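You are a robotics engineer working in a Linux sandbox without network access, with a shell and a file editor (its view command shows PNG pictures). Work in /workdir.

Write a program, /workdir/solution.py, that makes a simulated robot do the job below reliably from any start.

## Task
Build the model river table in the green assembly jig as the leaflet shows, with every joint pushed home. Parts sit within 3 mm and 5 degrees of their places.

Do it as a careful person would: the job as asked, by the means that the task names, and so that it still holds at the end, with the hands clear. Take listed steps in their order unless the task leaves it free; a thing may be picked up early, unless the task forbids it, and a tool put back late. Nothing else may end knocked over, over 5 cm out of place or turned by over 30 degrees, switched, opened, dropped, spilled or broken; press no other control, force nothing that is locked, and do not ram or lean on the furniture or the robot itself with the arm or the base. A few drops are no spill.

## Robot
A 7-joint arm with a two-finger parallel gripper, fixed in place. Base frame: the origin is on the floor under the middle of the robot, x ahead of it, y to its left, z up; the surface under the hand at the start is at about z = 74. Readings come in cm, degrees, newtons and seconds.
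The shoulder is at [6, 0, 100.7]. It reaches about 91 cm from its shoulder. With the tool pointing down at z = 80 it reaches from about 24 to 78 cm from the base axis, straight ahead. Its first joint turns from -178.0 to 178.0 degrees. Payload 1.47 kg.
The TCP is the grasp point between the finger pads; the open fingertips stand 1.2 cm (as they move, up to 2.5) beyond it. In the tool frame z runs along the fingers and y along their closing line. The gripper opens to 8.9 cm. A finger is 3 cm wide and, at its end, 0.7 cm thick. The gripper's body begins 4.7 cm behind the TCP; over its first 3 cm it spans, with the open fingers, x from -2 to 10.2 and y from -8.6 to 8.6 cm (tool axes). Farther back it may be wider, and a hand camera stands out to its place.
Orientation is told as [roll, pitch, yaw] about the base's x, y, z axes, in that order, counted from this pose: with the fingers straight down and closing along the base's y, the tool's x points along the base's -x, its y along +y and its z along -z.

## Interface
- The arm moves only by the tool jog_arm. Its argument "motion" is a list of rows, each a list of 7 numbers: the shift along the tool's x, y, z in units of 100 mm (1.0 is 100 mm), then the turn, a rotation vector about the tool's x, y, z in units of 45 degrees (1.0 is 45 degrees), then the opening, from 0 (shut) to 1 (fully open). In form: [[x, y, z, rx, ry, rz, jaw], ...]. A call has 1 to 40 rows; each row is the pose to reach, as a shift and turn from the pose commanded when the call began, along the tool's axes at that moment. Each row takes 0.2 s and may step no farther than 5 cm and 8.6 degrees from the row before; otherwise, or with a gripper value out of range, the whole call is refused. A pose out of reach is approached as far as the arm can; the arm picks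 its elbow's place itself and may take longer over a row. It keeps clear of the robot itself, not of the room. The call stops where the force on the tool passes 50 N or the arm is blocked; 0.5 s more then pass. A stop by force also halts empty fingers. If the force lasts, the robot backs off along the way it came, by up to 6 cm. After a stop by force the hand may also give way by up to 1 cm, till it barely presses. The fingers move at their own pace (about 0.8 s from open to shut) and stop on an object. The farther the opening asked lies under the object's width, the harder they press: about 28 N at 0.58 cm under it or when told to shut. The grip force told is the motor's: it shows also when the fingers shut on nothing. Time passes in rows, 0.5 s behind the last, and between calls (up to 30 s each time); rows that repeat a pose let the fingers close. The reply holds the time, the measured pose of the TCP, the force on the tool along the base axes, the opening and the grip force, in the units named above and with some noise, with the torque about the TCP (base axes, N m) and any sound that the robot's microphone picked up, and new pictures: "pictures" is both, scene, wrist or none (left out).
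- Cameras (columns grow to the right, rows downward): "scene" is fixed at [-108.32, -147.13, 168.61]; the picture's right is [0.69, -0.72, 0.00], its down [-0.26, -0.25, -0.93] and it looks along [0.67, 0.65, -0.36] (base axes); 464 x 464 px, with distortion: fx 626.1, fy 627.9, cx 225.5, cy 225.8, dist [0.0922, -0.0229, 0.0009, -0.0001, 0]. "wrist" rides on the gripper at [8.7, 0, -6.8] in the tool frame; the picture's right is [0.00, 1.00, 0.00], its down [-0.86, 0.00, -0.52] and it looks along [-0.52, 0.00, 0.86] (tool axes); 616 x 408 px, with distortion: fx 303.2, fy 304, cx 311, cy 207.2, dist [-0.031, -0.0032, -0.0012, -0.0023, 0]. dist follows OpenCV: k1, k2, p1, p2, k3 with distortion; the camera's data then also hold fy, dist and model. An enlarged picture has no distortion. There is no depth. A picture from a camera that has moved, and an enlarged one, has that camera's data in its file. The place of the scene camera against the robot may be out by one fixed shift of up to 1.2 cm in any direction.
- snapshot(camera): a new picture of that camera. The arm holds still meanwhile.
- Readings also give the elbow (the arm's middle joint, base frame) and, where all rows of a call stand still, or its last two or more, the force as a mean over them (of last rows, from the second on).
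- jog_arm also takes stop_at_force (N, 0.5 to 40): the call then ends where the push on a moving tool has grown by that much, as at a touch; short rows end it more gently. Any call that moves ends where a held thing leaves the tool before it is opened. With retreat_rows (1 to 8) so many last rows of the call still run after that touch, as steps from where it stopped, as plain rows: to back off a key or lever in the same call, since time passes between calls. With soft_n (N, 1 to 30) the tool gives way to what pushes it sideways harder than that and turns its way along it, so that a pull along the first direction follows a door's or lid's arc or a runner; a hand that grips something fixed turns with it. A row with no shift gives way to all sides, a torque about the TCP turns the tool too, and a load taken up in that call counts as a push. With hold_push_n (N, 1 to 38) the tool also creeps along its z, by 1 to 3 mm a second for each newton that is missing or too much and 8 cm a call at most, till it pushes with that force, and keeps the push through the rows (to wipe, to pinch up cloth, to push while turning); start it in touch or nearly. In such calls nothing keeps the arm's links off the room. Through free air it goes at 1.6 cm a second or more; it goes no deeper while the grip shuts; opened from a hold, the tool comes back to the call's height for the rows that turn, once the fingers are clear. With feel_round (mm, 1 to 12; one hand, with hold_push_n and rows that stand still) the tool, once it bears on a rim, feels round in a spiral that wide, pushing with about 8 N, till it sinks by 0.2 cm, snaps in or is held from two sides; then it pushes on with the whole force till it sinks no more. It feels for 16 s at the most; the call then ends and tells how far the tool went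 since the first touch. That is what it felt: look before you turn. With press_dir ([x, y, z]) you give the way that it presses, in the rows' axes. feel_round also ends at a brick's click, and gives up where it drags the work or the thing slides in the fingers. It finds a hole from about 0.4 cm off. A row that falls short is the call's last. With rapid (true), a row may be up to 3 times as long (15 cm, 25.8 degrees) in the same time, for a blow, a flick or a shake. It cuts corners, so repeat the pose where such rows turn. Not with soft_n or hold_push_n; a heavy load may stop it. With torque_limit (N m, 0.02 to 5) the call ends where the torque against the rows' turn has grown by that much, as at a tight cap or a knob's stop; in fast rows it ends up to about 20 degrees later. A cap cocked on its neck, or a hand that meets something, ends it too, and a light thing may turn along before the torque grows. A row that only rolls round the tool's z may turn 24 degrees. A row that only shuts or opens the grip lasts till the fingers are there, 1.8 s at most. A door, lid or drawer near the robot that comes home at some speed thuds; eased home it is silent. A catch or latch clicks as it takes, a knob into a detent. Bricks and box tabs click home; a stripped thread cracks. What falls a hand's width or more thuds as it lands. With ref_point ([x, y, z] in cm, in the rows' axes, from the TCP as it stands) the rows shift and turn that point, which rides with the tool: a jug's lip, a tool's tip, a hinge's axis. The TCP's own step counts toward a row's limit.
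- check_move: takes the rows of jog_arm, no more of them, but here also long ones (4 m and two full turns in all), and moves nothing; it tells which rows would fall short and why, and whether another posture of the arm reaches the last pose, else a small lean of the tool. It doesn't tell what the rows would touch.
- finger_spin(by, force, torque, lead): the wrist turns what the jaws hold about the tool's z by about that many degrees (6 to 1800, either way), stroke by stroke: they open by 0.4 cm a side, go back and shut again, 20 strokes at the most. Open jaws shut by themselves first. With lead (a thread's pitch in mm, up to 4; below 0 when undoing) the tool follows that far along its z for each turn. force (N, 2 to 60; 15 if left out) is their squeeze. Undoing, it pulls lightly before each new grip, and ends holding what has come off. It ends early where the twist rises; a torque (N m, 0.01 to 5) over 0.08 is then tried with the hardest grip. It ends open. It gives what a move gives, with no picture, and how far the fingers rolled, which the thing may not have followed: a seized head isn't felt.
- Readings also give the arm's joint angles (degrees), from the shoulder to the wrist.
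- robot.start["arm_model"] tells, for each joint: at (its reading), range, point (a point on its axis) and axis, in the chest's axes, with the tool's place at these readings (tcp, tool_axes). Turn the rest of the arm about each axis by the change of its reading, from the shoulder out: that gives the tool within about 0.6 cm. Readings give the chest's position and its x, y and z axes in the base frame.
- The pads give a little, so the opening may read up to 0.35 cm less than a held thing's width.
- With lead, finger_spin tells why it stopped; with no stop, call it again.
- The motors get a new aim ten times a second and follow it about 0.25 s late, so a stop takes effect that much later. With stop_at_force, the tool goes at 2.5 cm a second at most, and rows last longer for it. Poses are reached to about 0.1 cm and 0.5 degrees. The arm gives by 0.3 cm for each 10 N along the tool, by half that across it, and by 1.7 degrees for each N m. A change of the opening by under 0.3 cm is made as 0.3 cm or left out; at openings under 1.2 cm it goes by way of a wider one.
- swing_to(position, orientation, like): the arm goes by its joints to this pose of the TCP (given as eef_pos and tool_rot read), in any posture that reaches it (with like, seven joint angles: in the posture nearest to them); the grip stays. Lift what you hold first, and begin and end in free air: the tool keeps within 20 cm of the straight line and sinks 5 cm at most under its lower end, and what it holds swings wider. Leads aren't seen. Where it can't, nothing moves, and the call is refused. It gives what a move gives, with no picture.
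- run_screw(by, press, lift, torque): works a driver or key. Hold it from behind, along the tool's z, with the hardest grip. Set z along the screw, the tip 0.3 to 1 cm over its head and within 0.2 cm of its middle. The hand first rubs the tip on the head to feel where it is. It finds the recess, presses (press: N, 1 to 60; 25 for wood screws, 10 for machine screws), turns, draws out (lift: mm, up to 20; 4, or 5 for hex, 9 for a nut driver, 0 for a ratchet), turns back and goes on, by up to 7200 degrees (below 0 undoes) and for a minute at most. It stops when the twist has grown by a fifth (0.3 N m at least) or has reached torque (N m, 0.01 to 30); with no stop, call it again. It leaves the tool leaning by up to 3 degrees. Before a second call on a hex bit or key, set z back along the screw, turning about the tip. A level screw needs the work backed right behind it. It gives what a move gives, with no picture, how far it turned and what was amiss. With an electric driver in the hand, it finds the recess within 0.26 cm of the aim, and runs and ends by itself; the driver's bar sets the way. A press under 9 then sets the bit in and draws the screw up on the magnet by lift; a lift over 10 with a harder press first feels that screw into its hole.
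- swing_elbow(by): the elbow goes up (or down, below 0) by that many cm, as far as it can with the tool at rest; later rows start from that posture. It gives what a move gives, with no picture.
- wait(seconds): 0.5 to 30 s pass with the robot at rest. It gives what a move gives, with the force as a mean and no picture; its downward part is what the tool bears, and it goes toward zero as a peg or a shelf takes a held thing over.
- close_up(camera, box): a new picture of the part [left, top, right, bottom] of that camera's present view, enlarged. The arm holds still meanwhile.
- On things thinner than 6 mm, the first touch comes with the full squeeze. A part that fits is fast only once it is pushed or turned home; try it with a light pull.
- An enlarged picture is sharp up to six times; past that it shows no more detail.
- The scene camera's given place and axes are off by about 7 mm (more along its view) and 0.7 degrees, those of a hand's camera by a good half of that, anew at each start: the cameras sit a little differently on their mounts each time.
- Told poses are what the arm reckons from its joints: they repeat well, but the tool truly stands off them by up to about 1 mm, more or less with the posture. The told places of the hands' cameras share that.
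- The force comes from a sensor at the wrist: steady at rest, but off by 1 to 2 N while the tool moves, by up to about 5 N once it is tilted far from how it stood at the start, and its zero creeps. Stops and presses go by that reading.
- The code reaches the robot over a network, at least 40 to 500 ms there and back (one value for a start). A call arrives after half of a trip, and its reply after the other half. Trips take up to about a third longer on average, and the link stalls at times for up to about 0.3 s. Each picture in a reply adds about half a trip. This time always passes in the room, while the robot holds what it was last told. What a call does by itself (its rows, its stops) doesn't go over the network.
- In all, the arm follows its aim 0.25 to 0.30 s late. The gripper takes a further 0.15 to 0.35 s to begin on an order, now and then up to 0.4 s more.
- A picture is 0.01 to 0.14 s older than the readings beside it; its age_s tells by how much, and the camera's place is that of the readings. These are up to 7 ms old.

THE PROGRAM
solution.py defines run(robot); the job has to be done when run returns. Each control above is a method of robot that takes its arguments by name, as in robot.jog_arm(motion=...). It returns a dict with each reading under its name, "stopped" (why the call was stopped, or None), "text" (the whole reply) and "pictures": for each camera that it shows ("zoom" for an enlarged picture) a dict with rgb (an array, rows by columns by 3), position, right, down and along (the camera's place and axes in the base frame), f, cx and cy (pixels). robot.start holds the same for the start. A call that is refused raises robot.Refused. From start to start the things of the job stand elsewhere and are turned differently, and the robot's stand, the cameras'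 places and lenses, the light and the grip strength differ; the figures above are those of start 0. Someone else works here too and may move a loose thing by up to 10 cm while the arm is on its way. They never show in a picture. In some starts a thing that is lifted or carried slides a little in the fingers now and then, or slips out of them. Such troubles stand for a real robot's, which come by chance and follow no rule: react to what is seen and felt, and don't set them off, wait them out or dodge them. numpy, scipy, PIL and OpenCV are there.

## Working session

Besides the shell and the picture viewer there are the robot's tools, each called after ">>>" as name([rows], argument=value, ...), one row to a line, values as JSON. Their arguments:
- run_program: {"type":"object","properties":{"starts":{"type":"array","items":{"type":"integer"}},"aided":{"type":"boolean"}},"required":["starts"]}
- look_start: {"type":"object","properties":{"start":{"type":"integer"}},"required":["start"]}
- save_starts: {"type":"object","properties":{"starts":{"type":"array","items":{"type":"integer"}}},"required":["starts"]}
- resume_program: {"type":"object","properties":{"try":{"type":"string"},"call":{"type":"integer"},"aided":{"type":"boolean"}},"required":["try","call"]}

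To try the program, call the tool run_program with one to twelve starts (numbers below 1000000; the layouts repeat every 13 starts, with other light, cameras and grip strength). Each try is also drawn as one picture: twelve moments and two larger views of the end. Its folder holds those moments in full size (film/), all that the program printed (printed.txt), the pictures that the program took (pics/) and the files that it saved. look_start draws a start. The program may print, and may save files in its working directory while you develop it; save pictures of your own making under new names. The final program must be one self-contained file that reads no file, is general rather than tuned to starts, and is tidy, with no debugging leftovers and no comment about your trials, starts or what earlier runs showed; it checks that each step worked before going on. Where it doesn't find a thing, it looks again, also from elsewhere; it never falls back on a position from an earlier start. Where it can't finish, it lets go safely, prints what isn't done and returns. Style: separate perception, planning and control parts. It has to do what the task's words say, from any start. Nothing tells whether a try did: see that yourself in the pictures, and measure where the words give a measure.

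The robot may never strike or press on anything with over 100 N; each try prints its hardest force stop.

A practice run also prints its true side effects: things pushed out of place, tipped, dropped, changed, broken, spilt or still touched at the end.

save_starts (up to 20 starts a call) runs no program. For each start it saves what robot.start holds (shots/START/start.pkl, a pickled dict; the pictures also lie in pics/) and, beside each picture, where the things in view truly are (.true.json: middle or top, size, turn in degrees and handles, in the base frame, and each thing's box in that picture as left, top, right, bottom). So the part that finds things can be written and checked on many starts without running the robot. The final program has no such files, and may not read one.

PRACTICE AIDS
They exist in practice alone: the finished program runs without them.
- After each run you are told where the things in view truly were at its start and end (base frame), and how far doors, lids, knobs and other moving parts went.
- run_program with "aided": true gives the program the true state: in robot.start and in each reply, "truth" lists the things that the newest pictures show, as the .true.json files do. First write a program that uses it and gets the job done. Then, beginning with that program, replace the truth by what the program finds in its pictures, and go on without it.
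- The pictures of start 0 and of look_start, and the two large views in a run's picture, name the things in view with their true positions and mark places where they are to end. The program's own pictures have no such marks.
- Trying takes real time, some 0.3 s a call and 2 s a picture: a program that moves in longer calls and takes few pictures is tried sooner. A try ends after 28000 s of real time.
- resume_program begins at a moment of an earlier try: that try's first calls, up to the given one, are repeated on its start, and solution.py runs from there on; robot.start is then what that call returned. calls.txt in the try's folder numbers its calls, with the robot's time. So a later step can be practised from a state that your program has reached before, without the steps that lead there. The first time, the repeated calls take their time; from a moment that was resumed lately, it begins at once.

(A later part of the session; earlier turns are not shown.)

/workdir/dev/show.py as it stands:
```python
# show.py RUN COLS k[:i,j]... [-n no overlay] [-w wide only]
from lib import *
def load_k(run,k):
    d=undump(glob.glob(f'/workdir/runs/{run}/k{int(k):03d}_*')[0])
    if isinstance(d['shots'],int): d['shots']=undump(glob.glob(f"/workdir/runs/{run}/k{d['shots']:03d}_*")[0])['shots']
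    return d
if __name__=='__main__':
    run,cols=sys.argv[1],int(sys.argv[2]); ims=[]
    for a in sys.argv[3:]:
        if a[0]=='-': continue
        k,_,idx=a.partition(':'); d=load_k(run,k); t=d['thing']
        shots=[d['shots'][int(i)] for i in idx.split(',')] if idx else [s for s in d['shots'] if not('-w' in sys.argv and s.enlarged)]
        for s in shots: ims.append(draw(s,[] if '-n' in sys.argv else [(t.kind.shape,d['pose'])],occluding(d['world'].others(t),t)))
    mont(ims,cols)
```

>>> run_program(starts=[62,63,64,65,66,67,68,69,70,71,72,73])

```text
start 62: the program ran to its end; ended at 2292 s after 1347 calls; force stops 0; side effects: none; picture: runs/041_start62/film.png
truly, at the start (base frame, cm): table foot middle [51.4, 16.3, 75.3], turned 153.0 degrees; table leg middle [63.0, 17.6, 80.5], turned -45.0 degrees; tusk wedge middle [70.4, 10.4, 77.4], turned -45.0 degrees; top bearer middle [83.8, 3.5, 75.6], turned 120.0 degrees; walnut top half middle [28.5, 44.7, 74.8], turned 47.0 degrees; table foot middle [59.4, -3.3, 75.3], turned -27.0 degrees; table leg middle [66.6, 14.1, 80.5], turned -45.0 degrees; tusk wedge middle [73.5, 7.3, 77.4], turned -45.0 degrees; top bearer middle [86.4, 24.6, 75.6], turned 47.0 degrees; walnut top half middle [12.3, 65.4, 74.8], turned -133.0 degrees; foot rail middle [35.5, 26.3, 75.0], turned -45.0 degrees; slotted stretcher middle [37.3, 13.9, 75.1], turned -57.0 degrees; resin river middle [26.0, 59.4, 74.8], turned 38.0 degrees; leaflet middle [66.6, 51.5, 87.3], turned -37.0 degrees
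truly, at the end (base frame, cm): table foot middle [51.0, 27.9, 76.2], turned -45.0 degrees; table leg middle [37.6, 41.5, 81.9], turned 135.0 degrees; tusk wedge middle [51.9, 27.2, 82.3], turned 135.0 degrees; top bearer middle [51.0, 27.9, 86.0], turned -45.0 degrees; walnut top half middle [28.5, 44.7, 74.8], turned 47.0 degrees; table foot middle [37.6, 41.4, 76.2], turned 135.0 degrees; table leg middle [51.0, 27.9, 81.9], turned 135.0 degrees; tusk wedge middle [36.8, 42.3, 82.4], turned -45.0 degrees; top bearer middle [89.0, 30.7, 75.6], turned 51.0 degrees; walnut top half middle [12.3, 65.4, 74.8], turned -133.0 degrees; foot rail middle [44.3, 34.7, 76.4], turned -45.0 degrees; slotted stretcher middle [44.3, 34.7, 81.6], turned -45.0 degrees; resin river middle [26.0, 59.4, 74.8], turned 38.0 degrees
truly, parts that move: brown mailer left inner wall turns from 90 (shut) to 0 (open) degrees: 0 at the start, 0 to 0 on the way, 0 at the end
Setback: the bearer slipped out of the fingers.
Setback: the bearer is not where it was.
Setback: the hand can't get at the bearer.
Setback: the hand can't get at the bearer.
Setback: the hand can't get at the bearer.
Setback: the hand can't get at the bearer.
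Setback: the hand can't get at the bearer.
Setback: the hand can't get at the bearer.
Not done: fitting a bearer, fitting a walnut half, fitting a walnut half, fitting a river
cpu 439 MB 363

start 63: the program ran to its end; ended at 2056 s after 1486 calls; force stops 0; side effects: none; picture: runs/041_start63/film.png
truly, at the start (base frame, cm): table foot middle [36.2, -40.1, 75.3], turned 88.0 degrees; table leg middle [57.3, -19.8, 80.5], turned -90.0 degrees; tusk wedge middle [57.3, -30.1, 77.4], turned -90.0 degrees; top bearer middle [42.6, -23.8, 75.6], turned 124.0 degrees; walnut top half middle [48.3, 25.2, 74.8], turned 0.0 degrees; table foot middle [28.5, -23.2, 75.3], turned 173.0 degrees; table leg middle [57.3, -24.8, 80.5], turned -90.0 degrees; tusk wedge middle [57.3, -34.5, 77.4], turned -90.0 degrees; top bearer middle [49.4, -45.1, 75.6], turned -135.0 degrees; walnut top half middle [48.3, 43.2, 74.8], turned 0.0 degrees; foot rail middle [36.3, 3.0, 75.0], turned -67.0 degrees; slotted stretcher middle [27.1, 13.6, 75.1], turned 96.0 degrees; resin river middle [48.3, 34.7, 74.8], turned 0.0 degrees; leaflet middle [76.7, 3.2, 87.3], turned -90.0 degrees; slotted block middle [57.3, -27.3, 75.0], turned -90.0 degrees
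truly, at the end (base frame, cm): table foot middle [50.8, 12.7, 76.2], turned -90.0 degrees; table leg middle [50.9, 12.7, 81.9], turned 90.0 degrees; tusk wedge middle [51.0, -7.5, 82.0], turned 90.0 degrees; top bearer middle [50.8, -6.3, 87.6], turned -90.0 degrees; walnut top half middle [55.1, 3.2, 88.4], turned -90.0 degrees; table foot middle [50.8, -6.3, 76.2], turned -90.0 degrees; table leg middle [50.9, -6.3, 81.9], turned 90.0 degrees; tusk wedge middle [50.9, 13.9, 82.0], turned -90.0 degrees; top bearer middle [50.9, 12.7, 87.6], turned -90.0 degrees; walnut top half middle [46.6, 3.1, 88.4], turned 90.0 degrees; foot rail middle [50.8, 3.2, 76.4], turned 90.0 degrees; slotted stretcher middle [50.9, 3.2, 81.6], turned -90.0 degrees; resin river middle [50.8, 2.9, 88.4], turned 90.0 degrees
Setback: the leg does not go into its joint.
The table is built, and every part was seen in its seat.
cpu 290 MB 473

start 64: the program ran to its end; ended at 3076 s after 1710 calls; force stops 0; side effects: none; picture: runs/041_start64/film.png
truly, at the start (base frame, cm): table foot middle [43.4, -23.1, 75.3], turned 94.0 degrees; table leg middle [59.4, -17.3, 80.5], turned -93.0 degrees; tusk wedge middle [58.8, -27.5, 77.4], turned -93.0 degrees; top bearer middle [35.2, -33.9, 75.6], turned 162.0 degrees; walnut top half middle [46.7, 23.2, 74.8], turned 9.0 degrees; table foot middle [71.4, -39.0, 75.3], turned -22.0 degrees; table leg middle [59.1, -22.2, 80.5], turned -93.0 degrees; tusk wedge middle [58.6, -31.9, 77.4], turned -93.0 degrees; top bearer middle [51.0, -43.2, 75.6], turned 24.0 degrees; walnut top half middle [41.6, 43.6, 74.8], turned -3.0 degrees; foot rail middle [40.6, 3.2, 75.0], turned -95.0 degrees; slotted stretcher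 middle [30.9, 0.4, 75.1], turned 72.0 degrees; resin river middle [47.3, 33.6, 74.8], turned 3.0 degrees; slotted block middle [59.0, -24.7, 75.0], turned -93.0 degrees
truly, at the end (base frame, cm): table foot middle [50.9, -6.3, 76.2], turned -90.0 degrees; table leg middle [50.9, 12.7, 81.9], turned -90.0 degrees; tusk wedge middle [50.9, -7.5, 82.1], turned 90.0 degrees; top bearer middle [50.9, -6.3, 87.6], turned -90.0 degrees; walnut top half middle [55.1, 3.3, 88.4], turned -90.0 degrees; table foot middle [50.8, 12.7, 76.2], turned 90.0 degrees; table leg middle [50.9, -6.3, 81.9], turned -90.0 degrees; tusk wedge middle [50.9, 13.9, 82.1], turned -90.0 degrees; top bearer middle [50.8, 12.8, 87.6], turned 90.0 degrees; walnut top half middle [46.6, 3.2, 88.4], turned 90.0 degrees; foot rail middle [50.9, 3.2, 76.4], turned 90.0 degrees; slotted stretcher middle [50.9, 3.2, 81.6], turned -90.0 degrees; resin river middle [50.8, 3.3, 88.4], turned 90.0 degrees
truly, parts that move: brown mailer left inner wall turns from 90 (shut) to 0 (open) degrees: 0 at the start, 0 to 0 on the way, 0 at the end
Setback: the fingers missed the foot.
Setback: the wedge slipped out of the fingers.
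Setback: the bearer slipped out of the fingers.
The table is built, and every part was seen in its seat.
cpu 320 MB 468

start 65: the program ran to its end; ended at 2007 s after 1318 calls; force stops 0; side effects: none; picture: runs/041_start65/film.png
truly, at the start (base frame, cm): table foot middle [35.2, -17.3, 75.3], turned 93.0 degrees; table leg middle [56.9, -20.1, 80.5], turned -76.0 degrees; tusk wedge middle [59.3, -30.1, 77.4], turned -76.0 degrees; top bearer middle [41.6, -30.7, 75.6], turned -89.0 degrees; walnut top half middle [47.2, 23.0, 74.8], turned 1.0 degrees; table foot middle [42.7, -24.8, 75.3], turned -90.0 degrees; table leg middle [58.1, -24.9, 80.5], turned -76.0 degrees; tusk wedge middle [60.4, -34.3, 77.4], turned -76.0 degrees; top bearer middle [34.9, -43.1, 75.6], turned -18.0 degrees; walnut top half middle [58.8, 43.8, 74.8], turned 1.0 degrees; foot rail middle [40.1, -0.2, 75.0], turned -87.0 degrees; slotted stretcher middle [34.3, 2.1, 75.1], turned -90.0 degrees; resin river middle [45.3, 33.2, 74.8], turned 2.0 degrees; slotted block middle [58.6, -27.3, 75.0], turned -76.0 degrees; wax tin middle [41.8, -63.8, 74.9], turned -100.0 degrees
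truly, at the end (base frame, cm): table foot middle [50.8, -6.3, 76.2], turned -90.0 degrees; table leg middle [50.8, -6.3, 81.9], turned 90.0 degrees; tusk wedge middle [50.8, -7.4, 82.2], turned 90.0 degrees; top bearer middle [50.8, -6.3, 87.6], turned 90.0 degrees; walnut top half middle [55.1, 3.3, 88.4], turned -90.0 degrees; table foot middle [50.9, 12.8, 76.2], turned 90.0 degrees; table leg middle [50.9, 12.8, 81.9], turned 90.0 degrees; top bearer middle [50.8, 12.7, 87.6], turned 90.0 degrees; walnut top half middle [46.5, 3.2, 88.4], turned 90.0 degrees; foot rail middle [50.8, 3.2, 76.4], turned 90.0 degrees; slotted stretcher middle [50.9, 3.3, 81.6], turned 90.0 degrees; resin river middle [50.9, 3.2, 88.4], turned 90.0 degrees
Setback: the fingers missed the foot.
Setback: the leg slipped out of the fingers.
The table is built, and every part was seen in its seat.
cpu 287 MB 476

start 66: the program ran to its end; ended at 2039 s after 1209 calls; force stops 0; side effects: none; picture: runs/041_start66/film.png
truly, at the start (base frame, cm): table foot middle [36.6, -21.2, 75.3], turned 90.0 degrees; table leg middle [60.1, -23.5, 80.5], turned -109.0 degrees; tusk wedge middle [56.8, -33.3, 77.4], turned -109.0 degrees; top bearer middle [46.5, -25.2, 75.6], turned -7.0 degrees; walnut top half middle [48.9, 20.1, 74.8], turned -2.0 degrees; table foot middle [33.4, -34.2, 75.3], turned 25.0 degrees; table leg middle [58.5, -28.2, 80.5], turned -109.0 degrees; tusk wedge middle [55.4, -37.4, 77.4], turned -109.0 degrees; top bearer middle [36.0, -50.2, 75.6], turned 85.0 degrees; walnut top half middle [48.7, 39.6, 74.8], turned -2.0 degrees; foot rail middle [39.4, 0.9, 75.0], turned -81.0 degrees; slotted stretcher middle [30.1, 1.0, 75.1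], turned -100.0 degrees; resin river middle [49.7, 30.3, 74.8], turned 1.0 degrees; leaflet middle [78.6, 6.6, 87.3], turned -90.0 degrees; slotted block middle [57.7, -30.6, 75.0], turned -109.0 degrees
truly, at the end (base frame, cm): table foot middle [50.8, -11.3, 76.2], turned -90.0 degrees; table leg middle [50.8, 7.7, 81.9], turned -90.0 degrees; tusk wedge middle [50.8, -12.5, 82.2], turned 90.0 degrees; top bearer middle [50.8, -11.3, 87.6], turned -90.0 degrees; walnut top half middle [55.1, -1.8, 88.4], turned -90.0 degrees; table foot middle [50.8, 7.7, 76.2], turned 90.0 degrees; table leg middle [50.8, -11.3, 81.9], turned -90.0 degrees; tusk wedge middle [50.8, 8.9, 82.1], turned -90.0 degrees; top bearer middle [50.8, 7.7, 87.6], turned 90.0 degrees; walnut top half middle [46.5, -1.8, 88.4], turned 90.0 degrees; foot rail middle [50.8, -1.8, 76.4], turned -90.0 degrees; slotted stretcher middle [50.8, -1.8, 81.6], turned -90.0 degrees; resin river middle [50.8, -1.8, 88.4], turned 90.0 degrees
Setback: the fingers missed the bearer.
The table is built, and every part was seen in its seat.
cpu 239 MB 482

start 67: the program ran to its end; ended at 1968 s after 1306 calls; force stops 0; side effects: none; picture: runs/041_start67/film.png
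truly, at the start (base frame, cm): table foot middle [62.1, 23.6, 75.3], turned -55.0 degrees; table leg middle [67.2, 17.9, 80.5], turned -46.0 degrees; tusk wedge middle [74.3, 10.5, 77.4], turned -46.0 degrees; top bearer middle [71.6, 1.2, 75.6], turned -139.0 degrees; walnut top half middle [29.6, 47.8, 74.8], turned 49.0 degrees; table foot middle [56.2, 13.5, 75.3], turned -117.0 degrees; table leg middle [70.7, 14.3, 80.5], turned -46.0 degrees; tusk wedge middle [77.4, 7.4, 77.4], turned -46.0 degrees; top bearer middle [60.7, -2.1, 75.6], turned 20.0 degrees; walnut top half middle [19.2, 67.7, 74.8], turned 51.0 degrees; foot rail middle [40.2, 30.8, 75.0], turned 130.0 degrees; slotted stretcher middle [34.5, 21.5, 75.1], turned -43.0 degrees; resin river middle [26.2, 60.4, 74.8], turned 45.0 degrees
truly, at the end (base frame, cm): table foot middle [41.1, 45.0, 76.2], turned -45.0 degrees; table leg middle [41.1, 45.0, 81.9], turned 135.0 degrees; tusk wedge middle [55.4, 30.7, 82.3], turned 135.0 degrees; top bearer middle [41.1, 44.9, 87.6], turned -45.0 degrees; walnut top half middle [50.9, 41.2, 88.4], turned -45.0 degrees; table foot middle [54.6, 31.5, 76.2], turned -45.0 degrees; table leg middle [54.6, 31.5, 81.9], turned 135.0 degrees; top bearer middle [54.6, 31.5, 87.6], turned 135.0 degrees; walnut top half middle [44.8, 35.2, 88.4], turned 135.0 degrees; foot rail middle [47.9, 38.2, 76.4], turned 135.0 degrees; slotted stretcher middle [47.9, 38.3, 81.6], turned -45.0 degrees; resin river middle [47.9, 38.2, 88.4], turned -45.0 degrees
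The table is built, and every part was seen in its seat.
cpu 209 MB 456

start 68: the program ran to its end; ended at 1811 s after 1312 calls; force stops 0; side effects: none; picture: runs/041_start68/film.png
truly, at the start (base frame, cm): table foot middle [59.3, 19.5, 75.3], turned -41.0 degrees; table leg middle [67.5, 18.6, 80.5], turned -42.0 degrees; tusk wedge middle [75.2, 11.7, 77.4], turned -42.0 degrees; top bearer middle [70.7, -1.4, 75.6], turned 32.0 degrees; walnut top half middle [33.5, 41.2, 74.8], turned -135.0 degrees; table foot middle [31.4, 17.8, 75.3], turned 83.0 degrees; table leg middle [71.2, 15.2, 80.5], turned -42.0 degrees; tusk wedge middle [78.5, 8.8, 77.4], turned -42.0 degrees; top bearer middle [85.3, 1.2, 75.6], turned 125.0 degrees; walnut top half middle [19.0, 60.7, 74.8], turned 46.0 degrees; foot rail middle [43.6, 20.0, 75.0], turned 135.0 degrees; slotted stretcher middle [47.0, 4.0, 75.1], turned 146.0 degrees; resin river middle [27.0, 52.4, 74.8], turned 49.0 degrees
truly, at the end (base frame, cm): table foot middle [41.1, 37.9, 76.2], turned 135.0 degrees; table leg middle [41.1, 37.9, 81.9], turned 135.0 degrees; tusk wedge middle [55.4, 23.6, 82.1], turned 135.0 degrees; top bearer middle [54.6, 24.4, 87.6], turned 135.0 degrees; walnut top half middle [50.9, 34.2, 88.4], turned -45.0 degrees; table foot middle [54.5, 24.4, 76.2], turned 135.0 degrees; table leg middle [54.6, 24.4, 81.9], turned 135.0 degrees; top bearer middle [41.1, 37.8, 87.6], turned -45.0 degrees; walnut top half middle [44.8, 28.1, 88.4], turned 135.0 degrees; foot rail middle [47.8, 31.1, 76.4], turned 135.0 degrees; slotted stretcher middle [47.9, 31.1, 81.6], turned 135.0 degrees; resin river middle [47.9, 31.1, 88.4], turned -45.0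 degrees
The table is built, and every part was seen in its seat.
cpu 208 MB 469

start 69: the program ran to its end; ended at 2250 s after 1568 calls; force stops 0; side effects: none; picture: runs/041_start69/film.png
truly, at the start (base frame, cm): table foot middle [56.3, 17.3, 75.3], turned -58.0 degrees; table leg middle [66.7, 26.0, 80.5], turned -43.0 degrees; tusk wedge middle [74.2, 19.0, 77.4], turned -43.0 degrees; top bearer middle [60.3, 40.5, 75.6], turned -126.0 degrees; walnut top half middle [30.3, 55.2, 74.8], turned 46.0 degrees; table foot middle [62.9, 10.7, 75.3], turned -17.0 degrees; table leg middle [70.3, 22.6, 80.5], turned -43.0 degrees; tusk wedge middle [77.4, 16.0, 77.4], turned -43.0 degrees; top bearer middle [82.7, 4.8, 75.6], turned -174.0 degrees; walnut top half middle [27.2, 81.4, 74.8], turned -128.0 degrees; foot rail middle [35.4, 28.0, 75.0], turned -47.0 degrees; slotted stretcher middle [31.9, 25.3, 75.1], turned -44.0 degrees; resin river middle [21.7, 60.3, 74.8], turned 43.0 degrees
truly, at the end (base frame, cm): table foot middle [54.5, 31.4, 76.2], turned -45.0 degrees; table leg middle [41.1, 45.0, 81.9], turned 135.0 degrees; tusk wedge middle [40.3, 45.8, 82.2], turned 135.0 degrees; top bearer middle [54.5, 31.5, 87.6], turned -45.0 degrees; walnut top half middle [50.7, 41.2, 88.4], turned -45.0 degrees; table foot middle [41.1, 45.0, 76.2], turned 135.0 degrees; table leg middle [54.5, 31.5, 81.9], turned 135.0 degrees; tusk wedge middle [55.3, 30.7, 82.0], turned 135.0 degrees; top bearer middle [41.1, 45.0, 87.6], turned -45.0 degrees; walnut top half middle [44.7, 35.2, 88.4], turned 135.0 degrees; foot rail middle [47.8, 38.2, 76.4], turned -45.0 degrees; slotted stretcher middle [47.8, 38.2, 81.6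], turned -45.0 degrees; resin river middle [47.8, 38.2, 88.4], turned 135.0 degrees
Setback: the wedge slipped out of the fingers.
Setback: the walnut half slipped out of the fingers.
Setback: the walnut half slipped out of the fingers.
Setback: the walnut half slipped out of the fingers.
The table is built, and every part was seen in its seat.
cpu 340 MB 484

start 70: the program ran to its end; ended at 1762 s after 1179 calls; force stops 0; side effects: none; picture: runs/041_start70/film.png
truly, at the start (base frame, cm): table foot middle [53.7, 10.9, 75.3], turned -124.0 degrees; table leg middle [69.2, 27.2, 80.5], turned -46.0 degrees; tusk wedge middle [76.4, 19.8, 77.4], turned -46.0 degrees; top bearer middle [60.6, 14.1, 75.6], turned 44.0 degrees; walnut top half middle [29.1, 44.6, 74.8], turned 47.0 degrees; table foot middle [84.8, 34.9, 75.3], turned -123.0 degrees; table leg middle [72.7, 23.6, 80.5], turned -46.0 degrees; tusk wedge middle [79.4, 16.7, 77.4], turned -46.0 degrees; top bearer middle [62.9, -0.4, 75.6], turned -119.0 degrees; walnut top half middle [20.7, 70.8, 74.8], turned -141.0 degrees; foot rail middle [42.9, 28.6, 75.0], turned -42.0 degrees; slotted stretcher middle [34.5, 23.0, 75.1], turned 147.0 degrees; resin river middle [30.2, 63.7, 74.8], turned 43.0 degrees
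truly, at the end (base frame, cm): table foot middle [54.6, 31.4, 76.2], turned -45.0 degrees; table leg middle [41.1, 44.9, 81.9], turned 135.0 degrees; top bearer middle [54.6, 31.4, 87.6], turned 135.0 degrees; walnut top half middle [50.8, 41.1, 88.4], turned -45.0 degrees; table foot middle [41.1, 44.9, 76.2], turned -45.0 degrees; table leg middle [54.6, 31.5, 81.9], turned 135.0 degrees; tusk wedge middle [40.3, 45.7, 82.1], turned -45.0 degrees; top bearer middle [41.1, 44.9, 87.6], turned -45.0 degrees; walnut top half middle [44.8, 35.1, 88.4], turned 135.0 degrees; foot rail middle [47.8, 38.2, 76.4], turned -45.0 degrees; slotted stretcher middle [47.8, 38.2, 81.6], turned 135.0 degrees; resin river middle [47.8, 38.1, 88.4], turned -45.0 degrees
The table is built, and every part was seen in its seat.
cpu 272 MB 452

start 71: the program ran to its end; ended at 2377 s after 1467 calls; force stops 0; side effects: none; picture: runs/041_start71/film.png
truly, at the start (base frame, cm): table foot middle [44.8, 23.1, 75.3], turned -61.0 degrees; table leg middle [62.3, 29.4, 80.5], turned -36.0 degrees; tusk wedge middle [70.7, 23.4, 77.4], turned -36.0 degrees; top bearer middle [49.2, 5.6, 75.6], turned -35.0 degrees; walnut top half middle [18.2, 48.5, 74.8], turned 43.0 degrees; table foot middle [52.5, 21.7, 75.3], turned -41.0 degrees; table leg middle [66.4, 26.5, 80.5], turned -36.0 degrees; tusk wedge middle [74.2, 20.9, 77.4], turned -36.0 degrees; top bearer middle [56.9, 0.5, 75.6], turned 125.0 degrees; walnut top half middle [5.5, 66.6, 74.8], turned 43.0 degrees; foot rail middle [30.2, 32.6, 75.0], turned -38.0 degrees; slotted stretcher middle [29.4, 22.3, 75.1], turned 143.0 degrees; resin river middle [10.2, 58.1, 74.8], turned 45.0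 degrees
truly, at the end (base frame, cm): table foot middle [44.0, 35.0, 76.2], turned -45.0 degrees; table leg middle [30.5, 48.5, 81.9], turned 135.0 degrees; tusk wedge middle [44.7, 34.2, 82.4], turned 135.0 degrees; top bearer middle [44.0, 35.0, 87.6], turned 135.0 degrees; walnut top half middle [40.3, 44.8, 88.4], turned -45.0 degrees; table foot middle [30.4, 48.4, 76.2], turned 135.0 degrees; table leg middle [44.0, 35.0, 81.9], turned 135.0 degrees; tusk wedge middle [29.6, 49.3, 82.1], turned -45.0 degrees; top bearer middle [30.5, 48.4, 87.6], turned -45.0 degrees; walnut top half middle [34.3, 38.7, 88.4], turned 135.0 degrees; foot rail middle [37.2, 41.7, 76.4], turned 135.0 degrees; slotted stretcher middle [37.2, 41.8, 81.6], turned -45.0 degrees; resin river middle [37.3, 41.6, 88.4], turned -45.0 degrees
Setback: the foot rail slipped out of the fingers.
Setback: the river slipped out of the fingers.
The table is built, and every part was seen in its seat.
cpu 300 MB 438

start 72: the program ran to its end; ended at 1915 s after 1109 calls; force stops 0; side effects: none; picture: runs/041_start72/film.png
truly, at the start (base frame, cm): table foot middle [47.2, -27.0, 75.3], turned -14.0 degrees; table leg middle [59.9, -28.5, 80.5], turned -90.0 degrees; tusk wedge middle [59.9, -38.8, 77.4], turned -90.0 degrees; top bearer middle [47.3, -53.8, 75.6], turned 86.0 degrees; walnut top half middle [46.9, 13.1, 74.8], turned 176.0 degrees; table foot middle [43.7, -38.8, 75.3], turned 94.0 degrees; table leg middle [59.9, -33.5, 80.5], turned -90.0 degrees; tusk wedge middle [59.9, -43.2, 77.4], turned -90.0 degrees; top bearer middle [42.2, -45.9, 75.6], turned -80.0 degrees; walnut top half middle [49.0, 33.6, 74.8], turned 5.0 degrees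; foot rail middle [39.7, -9.0, 75.0], turned -89.0 degrees; slotted stretcher middle [30.3, -16.6, 75.1], turned 95.0 degrees; resin river middle [45.7, 23.1, 74.8], turned -6.0 degrees; leaflet middle [77.8, 2.9, 87.3], turned -90.0 degrees
truly, at the end (base frame, cm): table foot middle [50.8, -16.3, 76.2], turned 90.0 degrees; table leg middle [50.9, 2.7, 81.9], turned 90.0 degrees; tusk wedge middle [50.9, -17.5, 82.2], turned 90.0 degrees; top bearer middle [50.8, 2.8, 87.6], turned -90.0 degrees; walnut top half middle [55.1, -6.7, 88.4], turned -90.0 degrees; table foot middle [50.8, 2.8, 76.2], turned -90.0 degrees; table leg middle [50.9, -16.3, 81.9], turned 90.0 degrees; tusk wedge middle [50.9, 3.9, 82.3], turned -90.0 degrees; top bearer middle [50.9, -16.3, 87.6], turned 90.0 degrees; walnut top half middle [46.5, -6.8, 88.4], turned 90.0 degrees; foot rail middle [50.8, -6.8, 76.4], turned -90.0 degrees; slotted stretcher middle [50.9, -6.8, 81.6], turned 90.0 degrees; resin river middle [50.8, -6.8, 88.4], turned -90.0 degrees
The table is built, and every part was seen in its seat.
cpu 216 MB 477

start 73: the program ran to its end; ended at 2604 s after 1729 calls; force stops 0; side effects: none; picture: runs/041_start73/film.png
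truly, at the start (base frame, cm): table foot middle [68.3, 11.7, 75.3], turned -31.0 degrees; table leg middle [57.1, 39.5, 80.5], turned -47.0 degrees; tusk wedge middle [64.2, 32.0, 77.4], turned -47.0 degrees; top bearer middle [41.0, 13.2, 75.6], turned -47.0 degrees; walnut top half middle [13.0, 61.8, 74.8], turned 45.0 degrees; table foot middle [44.9, 33.4, 75.3], turned -15.0 degrees; table leg middle [60.5, 35.9, 80.5], turned -47.0 degrees; tusk wedge middle [67.2, 28.8, 77.4], turned -47.0 degrees; top bearer middle [57.6, 14.7, 75.6], turned 151.0 degrees; walnut top half middle [-1.0, 74.8, 74.8], turned 51.0 degrees; foot rail middle [24.1, 34.5, 75.0], turned 139.0 degrees; slotted stretcher middle [21.0, 29.3, 75.1], turned -44.0 degrees; resin river middle [7.4, 68.5, 74.8], turned 47.0 degrees; wax tin middle [71.1, -5.0, 74.9], turned -55.0 degrees; slotted block middle [62.3, 34.0, 75.0], turned -47.0 degrees; river paperweight middle [79.6, 4.9, 74.9], turned 30.0 degrees
truly, at the end (base frame, cm): table foot middle [23.4, 55.6, 76.2], turned 135.0 degrees; table leg middle [23.5, 55.6, 81.9], turned -45.0 degrees; top bearer middle [36.9, 42.1, 87.6], turned 135.0 degrees; walnut top half middle [33.2, 51.8, 88.4], turned -45.0 degrees; table foot middle [36.9, 42.1, 76.2], turned 135.0 degrees; table leg middle [36.9, 42.1, 81.9], turned -45.0 degrees; tusk wedge middle [22.7, 56.4, 82.2], turned 135.0 degrees; top bearer middle [23.5, 55.6, 87.6], turned -45.0 degrees; walnut top half middle [27.1, 45.8, 88.4], turned 135.0 degrees; foot rail middle [30.2, 48.8, 76.4], turned -45.0 degrees; slotted stretcher middle [30.2, 48.9, 81.6], turned 135.0 degrees; resin river middle [30.1, 48.8, 88.4], turned -45.0 degrees
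Setback: the wedge slipped out of the fingers.
Setback: the wedge does not go into its joint.
The table is built, and every part was seen in its seat.
cpu 283 MB 453
```

```bash
cd /workdir; grep -n "" runs/041_start62/log.txt | sed -n '/==== step 7/,$p' | cut -c1-175 | grep -v "inspect \(foot\|leg\|stretcher\|wedge\)\|trim\|wedge over\|wedge down\|stopped:" | head -120
```

```text
190:==== step 7 wedge t 901.7
191:[k60] sight wedge [ 0.1  -0.01 -0.   -0.    0.07  0.15] 0.96 0.89
192:at grip wedge 0.0 2.3 True [ 0.01  0.    0.03 -0.2  -0.07  0.16] 0.85 0.65 [ 0.    0.01 -0.04  0.79  0.1  -0.15]
193:shut 0.66 0.7 27.6 [0.8, -0.8, -1.0]
194:[k61] hold [-0.   -0.    0.    0.01 -0.01  0.01] 0.76 0.54
195:[k62] hold [-0.    0.01 -0.   -0.02 -0.01 -0.02] 0.76 0.62
196:slot [-0.03  0.02  0.07] 0.89 0.59
201:[k63] hold [-0.    0.01  0.   -0.01 -0.02 -0.01] 0.74 0.6
202:slot [ 0.02 -0.01  0.08] 0.92 0.77
207:[k64] hold [ 0.02  0.    0.01 -0.01  0.03 -0.  ] 0.91 0.85
208:slot [0.06 0.04 0.08] 1.0 1.0
213:[k65] hold [-0.01  0.   -0.   -0.   -0.02  0.  ] 0.95 0.93
214:slot [0.12 0.07 0.11] 0.95 0.69
218:doubt wedge [0.03 0.1  0.4  0.12 0.16 0.08] 0.59 0.44 25.9 [0.03 0.03 0.03 0.83 0.88 1.02]
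220:pressed 0.38 -0.29 [0.7, -0.9, -0.3]
222:[c780]
231:[c809]
232:==== step 8 bearer t 1133.3
233:[k76] sight bearer [-0.01 -0.11 -0.04  0.    0.01  0.02] 0.75 0.62
234:at grip bearer 3.0 4.2 True [ 0.01 -0.02 -0.01 -0.06  0.09 -0.25] 0.65 0.57 [-0.06 -0.03  0.01  0.05  0.16 -0.03]
235:shut 2.61 2.6 28.2 [0.7, -1.1, -1.1]
236:[k77] hold [-0.01  0.    0.   -0.06 -0.02 -0.18] 0.67 0.53
238:Setback: the bearer slipped out of the fingers.
239:[c832]
240:loose bearer 0.74 0.66 767.6 0.25
241:loose slotted block 0.94 0.86 416.4 0.19
242:[k78] search bearer 6 [np.float32(0.93)] [0.82 0.82 0.82 0.82 0.42 0.38 0.37 0.3 ]
243:[k79] found [ 82.06   3.34  73.91 172.09  51.19   0.45] [ 0.    0.01 -1.  ] 0.89 0.75
244:[c879]
253:[c909]
254:==== relocate bearer t 1305.4
255:[k88] sight bearer [-0.05  0.03 -0.06  0.54  0.09  0.04] 0.99 0.96
256:clasp 34.05 4.0 [ 0.56  0.37 -0.74] [-0.91  0.   -1.59]
257:at grip bearer 34.05 4.0 True [-0.04  0.02  0.05 -0.    0.1  -0.02] 0.84 0.59 [-0.01  0.01  0.04  0.6  -0.23 -0.05]
258:shut 2.61 2.6 28.0 [1.0, -1.6, -0.9]
259:[k89] hold [ 0.    0.03  0.01 -0.03 -0.03 -0.06] 0.94 0.81
260:spot [ 60.14  -1.2   80.8   44.33  81.86 -44.33]
261:[k90] hold [-0.01 -0.01  0.    0.06 -0.05 -0.03] 0.92 0.82
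263:[c944]
264:==== relocate bearer t 1373.3
265:doubt bearer [ 0.01  0.01 -0.01  0.83  0.01  0.03] 0.55 0.2
266:[k91] sight bearer [ 0.02 -0.01  0.01 -0.23  0.02  0.06] 0.57 0.3
267:clasp 4.45 4.0 [-0.37  0.56 -0.74] [-1.17  0.    3.11]
268:at grip bearer 4.45 4.0 True [ 0.05 -0.02 -0.04 -0.14  0.02  0.16] 0.6 0.29 [0.   0.   0.13 0.41 0.11 0.05]
269:shut 2.61 2.6 27.8 [1.2, -1.3, -1.7]
270:[k92] hold [ 0.01 -0.01 -0.02 -0.03  0.04  0.49] 0.57 0.4
271:spot [60.99 -2.5  74.    0.    0.    2.8 ]
272:[k93] hold [ 0.01  0.   -0.01 -0.01  0.04 -0.14] 0.6 0.42
274:[c993]
275:==== step 8 bearer t 1453.4
276:swing by [  49.09  -39.32  -65.     30.01 -143.8    94.71  144.69]
277:doubt bearer [-0.06  0.01  1.47  0.85  0.6  -0.08] 0.69 0.24
278:[k94] sight bearer [-0.04  0.01  1.5  -0.    0.01 -0.18] 0.57 0.48
279:at grip bearer 0.0 4.2 True [-0.   -0.01  0.01 -0.1   0.11  0.02] 0.64 0.2 [ 0.02 -0.01  0.03  0.8  -0.13 -0.03]
280:shut 2.61 2.6 28.0 [0.9, -1.0, -1.1]
281:[k95] hold [ 0.01  0.02 -0.    0.13 -0.07  0.36] 0.58 0.34
282:[k96] hold [ 0.   -0.   -0.    0.12 -0.07 -0.21] 0.55 0.33
283:hover (0, 0) [ 0.    0.01 -0.01  0.29  0.1   0.11]
285:down -0.04 [ 0.03 -0.03  0.16  0.29  0.2   0.11] [0.5, -1.1, -1.0]
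286:spread [ 9.53 -0.02 11.07  0.15  0.3  90.17] [0.7, -1.1, -1.2]
287:[k97] inspect bearer [-0.04 -0.   -0.03  0.01  0.    0.22] 0.65 0.31 377.6 0.01
288:[c1060]
289:==== relocate bearer t 1554.5
290:[k98] sight bearer [-0.08  0.41  0.17  0.2   0.03 -1.11] 0.01 0.0
291:Setback: the bearer is not where it was.
292:[c1067]
293:loose slotted block 0.84 0.74 190.8 0.05
294:[k99] search bearer 5 [np.float32(0.94)] [0.79 0.79 0.76 0.37 0.2  0.08 0.  ]
295:[k100] found [ 88.96  30.71  75.53  -0.03  -0.04 140.63] [-0. -0.  1.] 0.79 0.65
296:[c1113]
297:Setback: the hand can't get at the bearer.
298:[c1113]
299:[k101] search bearer 5 [np.float32(0.92)] [0.77 0.77 0.77 0.74 0.74 0.31 0.  ]
300:[k102] found [ 88.96  30.71  75.51  -0.05  -0.04 140.61] [-0. -0.  1.] 0.77 0.58
301:[c1159]
302:Setback: the hand can't get at the bearer.
303:[c1159]
304:[k103] search bearer 5 [np.float32(0.92)] [0.75 0.75 0.73 0.73 0.  ]
305:[k104] found [ 88.97  30.71  75.51  -0.02  -0.05 140.65] [ 0. -0.  1.] 0.81 0.71
306:[c1205]
307:Setback: the hand can't get at the bearer.
308:[c1205]
309:[k105] search bearer 5 [np.float32(0.91)] [0.8  0.8  0.8  0.77 0.77 0.  ]
310:[k106] found [ 88.88  30.71  75.55   0.02  -0.05 140.7 ] [ 0. -0.  1.] 0.69 0.3
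311:[c1251]
312:Setback: the hand can't get at the bearer.
313:[c1251]
314:[k107] search bearer 5 [np.float32(0.91)] [0.78 0.78 0.78 0.74 0.74 0.33 0.  ]
315:[k108] found [ 88.92  30.71  75.53  -0.02  -0.03 140.61] [-0. -0.  1.] 0.7 0.31
316:[c1297]
317:Setback: the hand can't get at the bearer.
318:[c1297]
319:[k109] search bearer 5 [np.float32(0.91)] [0.77 0.77 0.77 0.75 0.75 0.69 0.  ]
320:[k110] found [ 88.95  30.72  75.51   0.02  -0.08 140.68] [ 0. -0.  1.] 0.84 0.72
321:[c1343]
322:Setback: the hand can't get at the bearer.
323:[c1343]
324:Not done: fitting a bearer, fitting a walnut half, fitting a walnut half, fitting a river
325:cpu 439 MB 363
```

View /workdir/runs/041_start62/film.png

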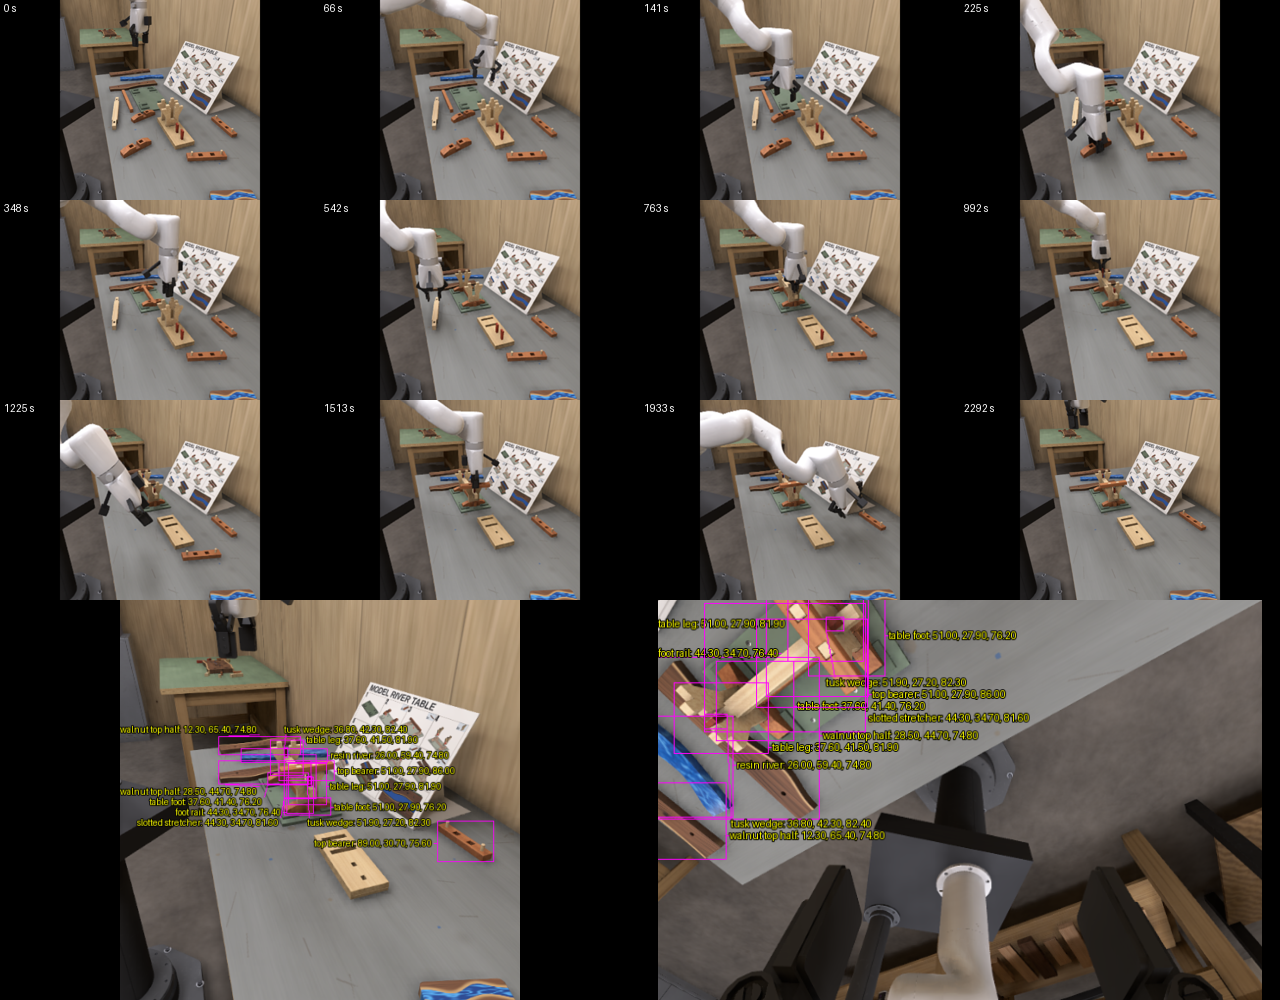

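```bash
cd /workdir/dev; python3 show.py 041_start62 3 76:1 88:0,1 91:0 94:0,1 97:0,1,4
```

```text
(no output)
```

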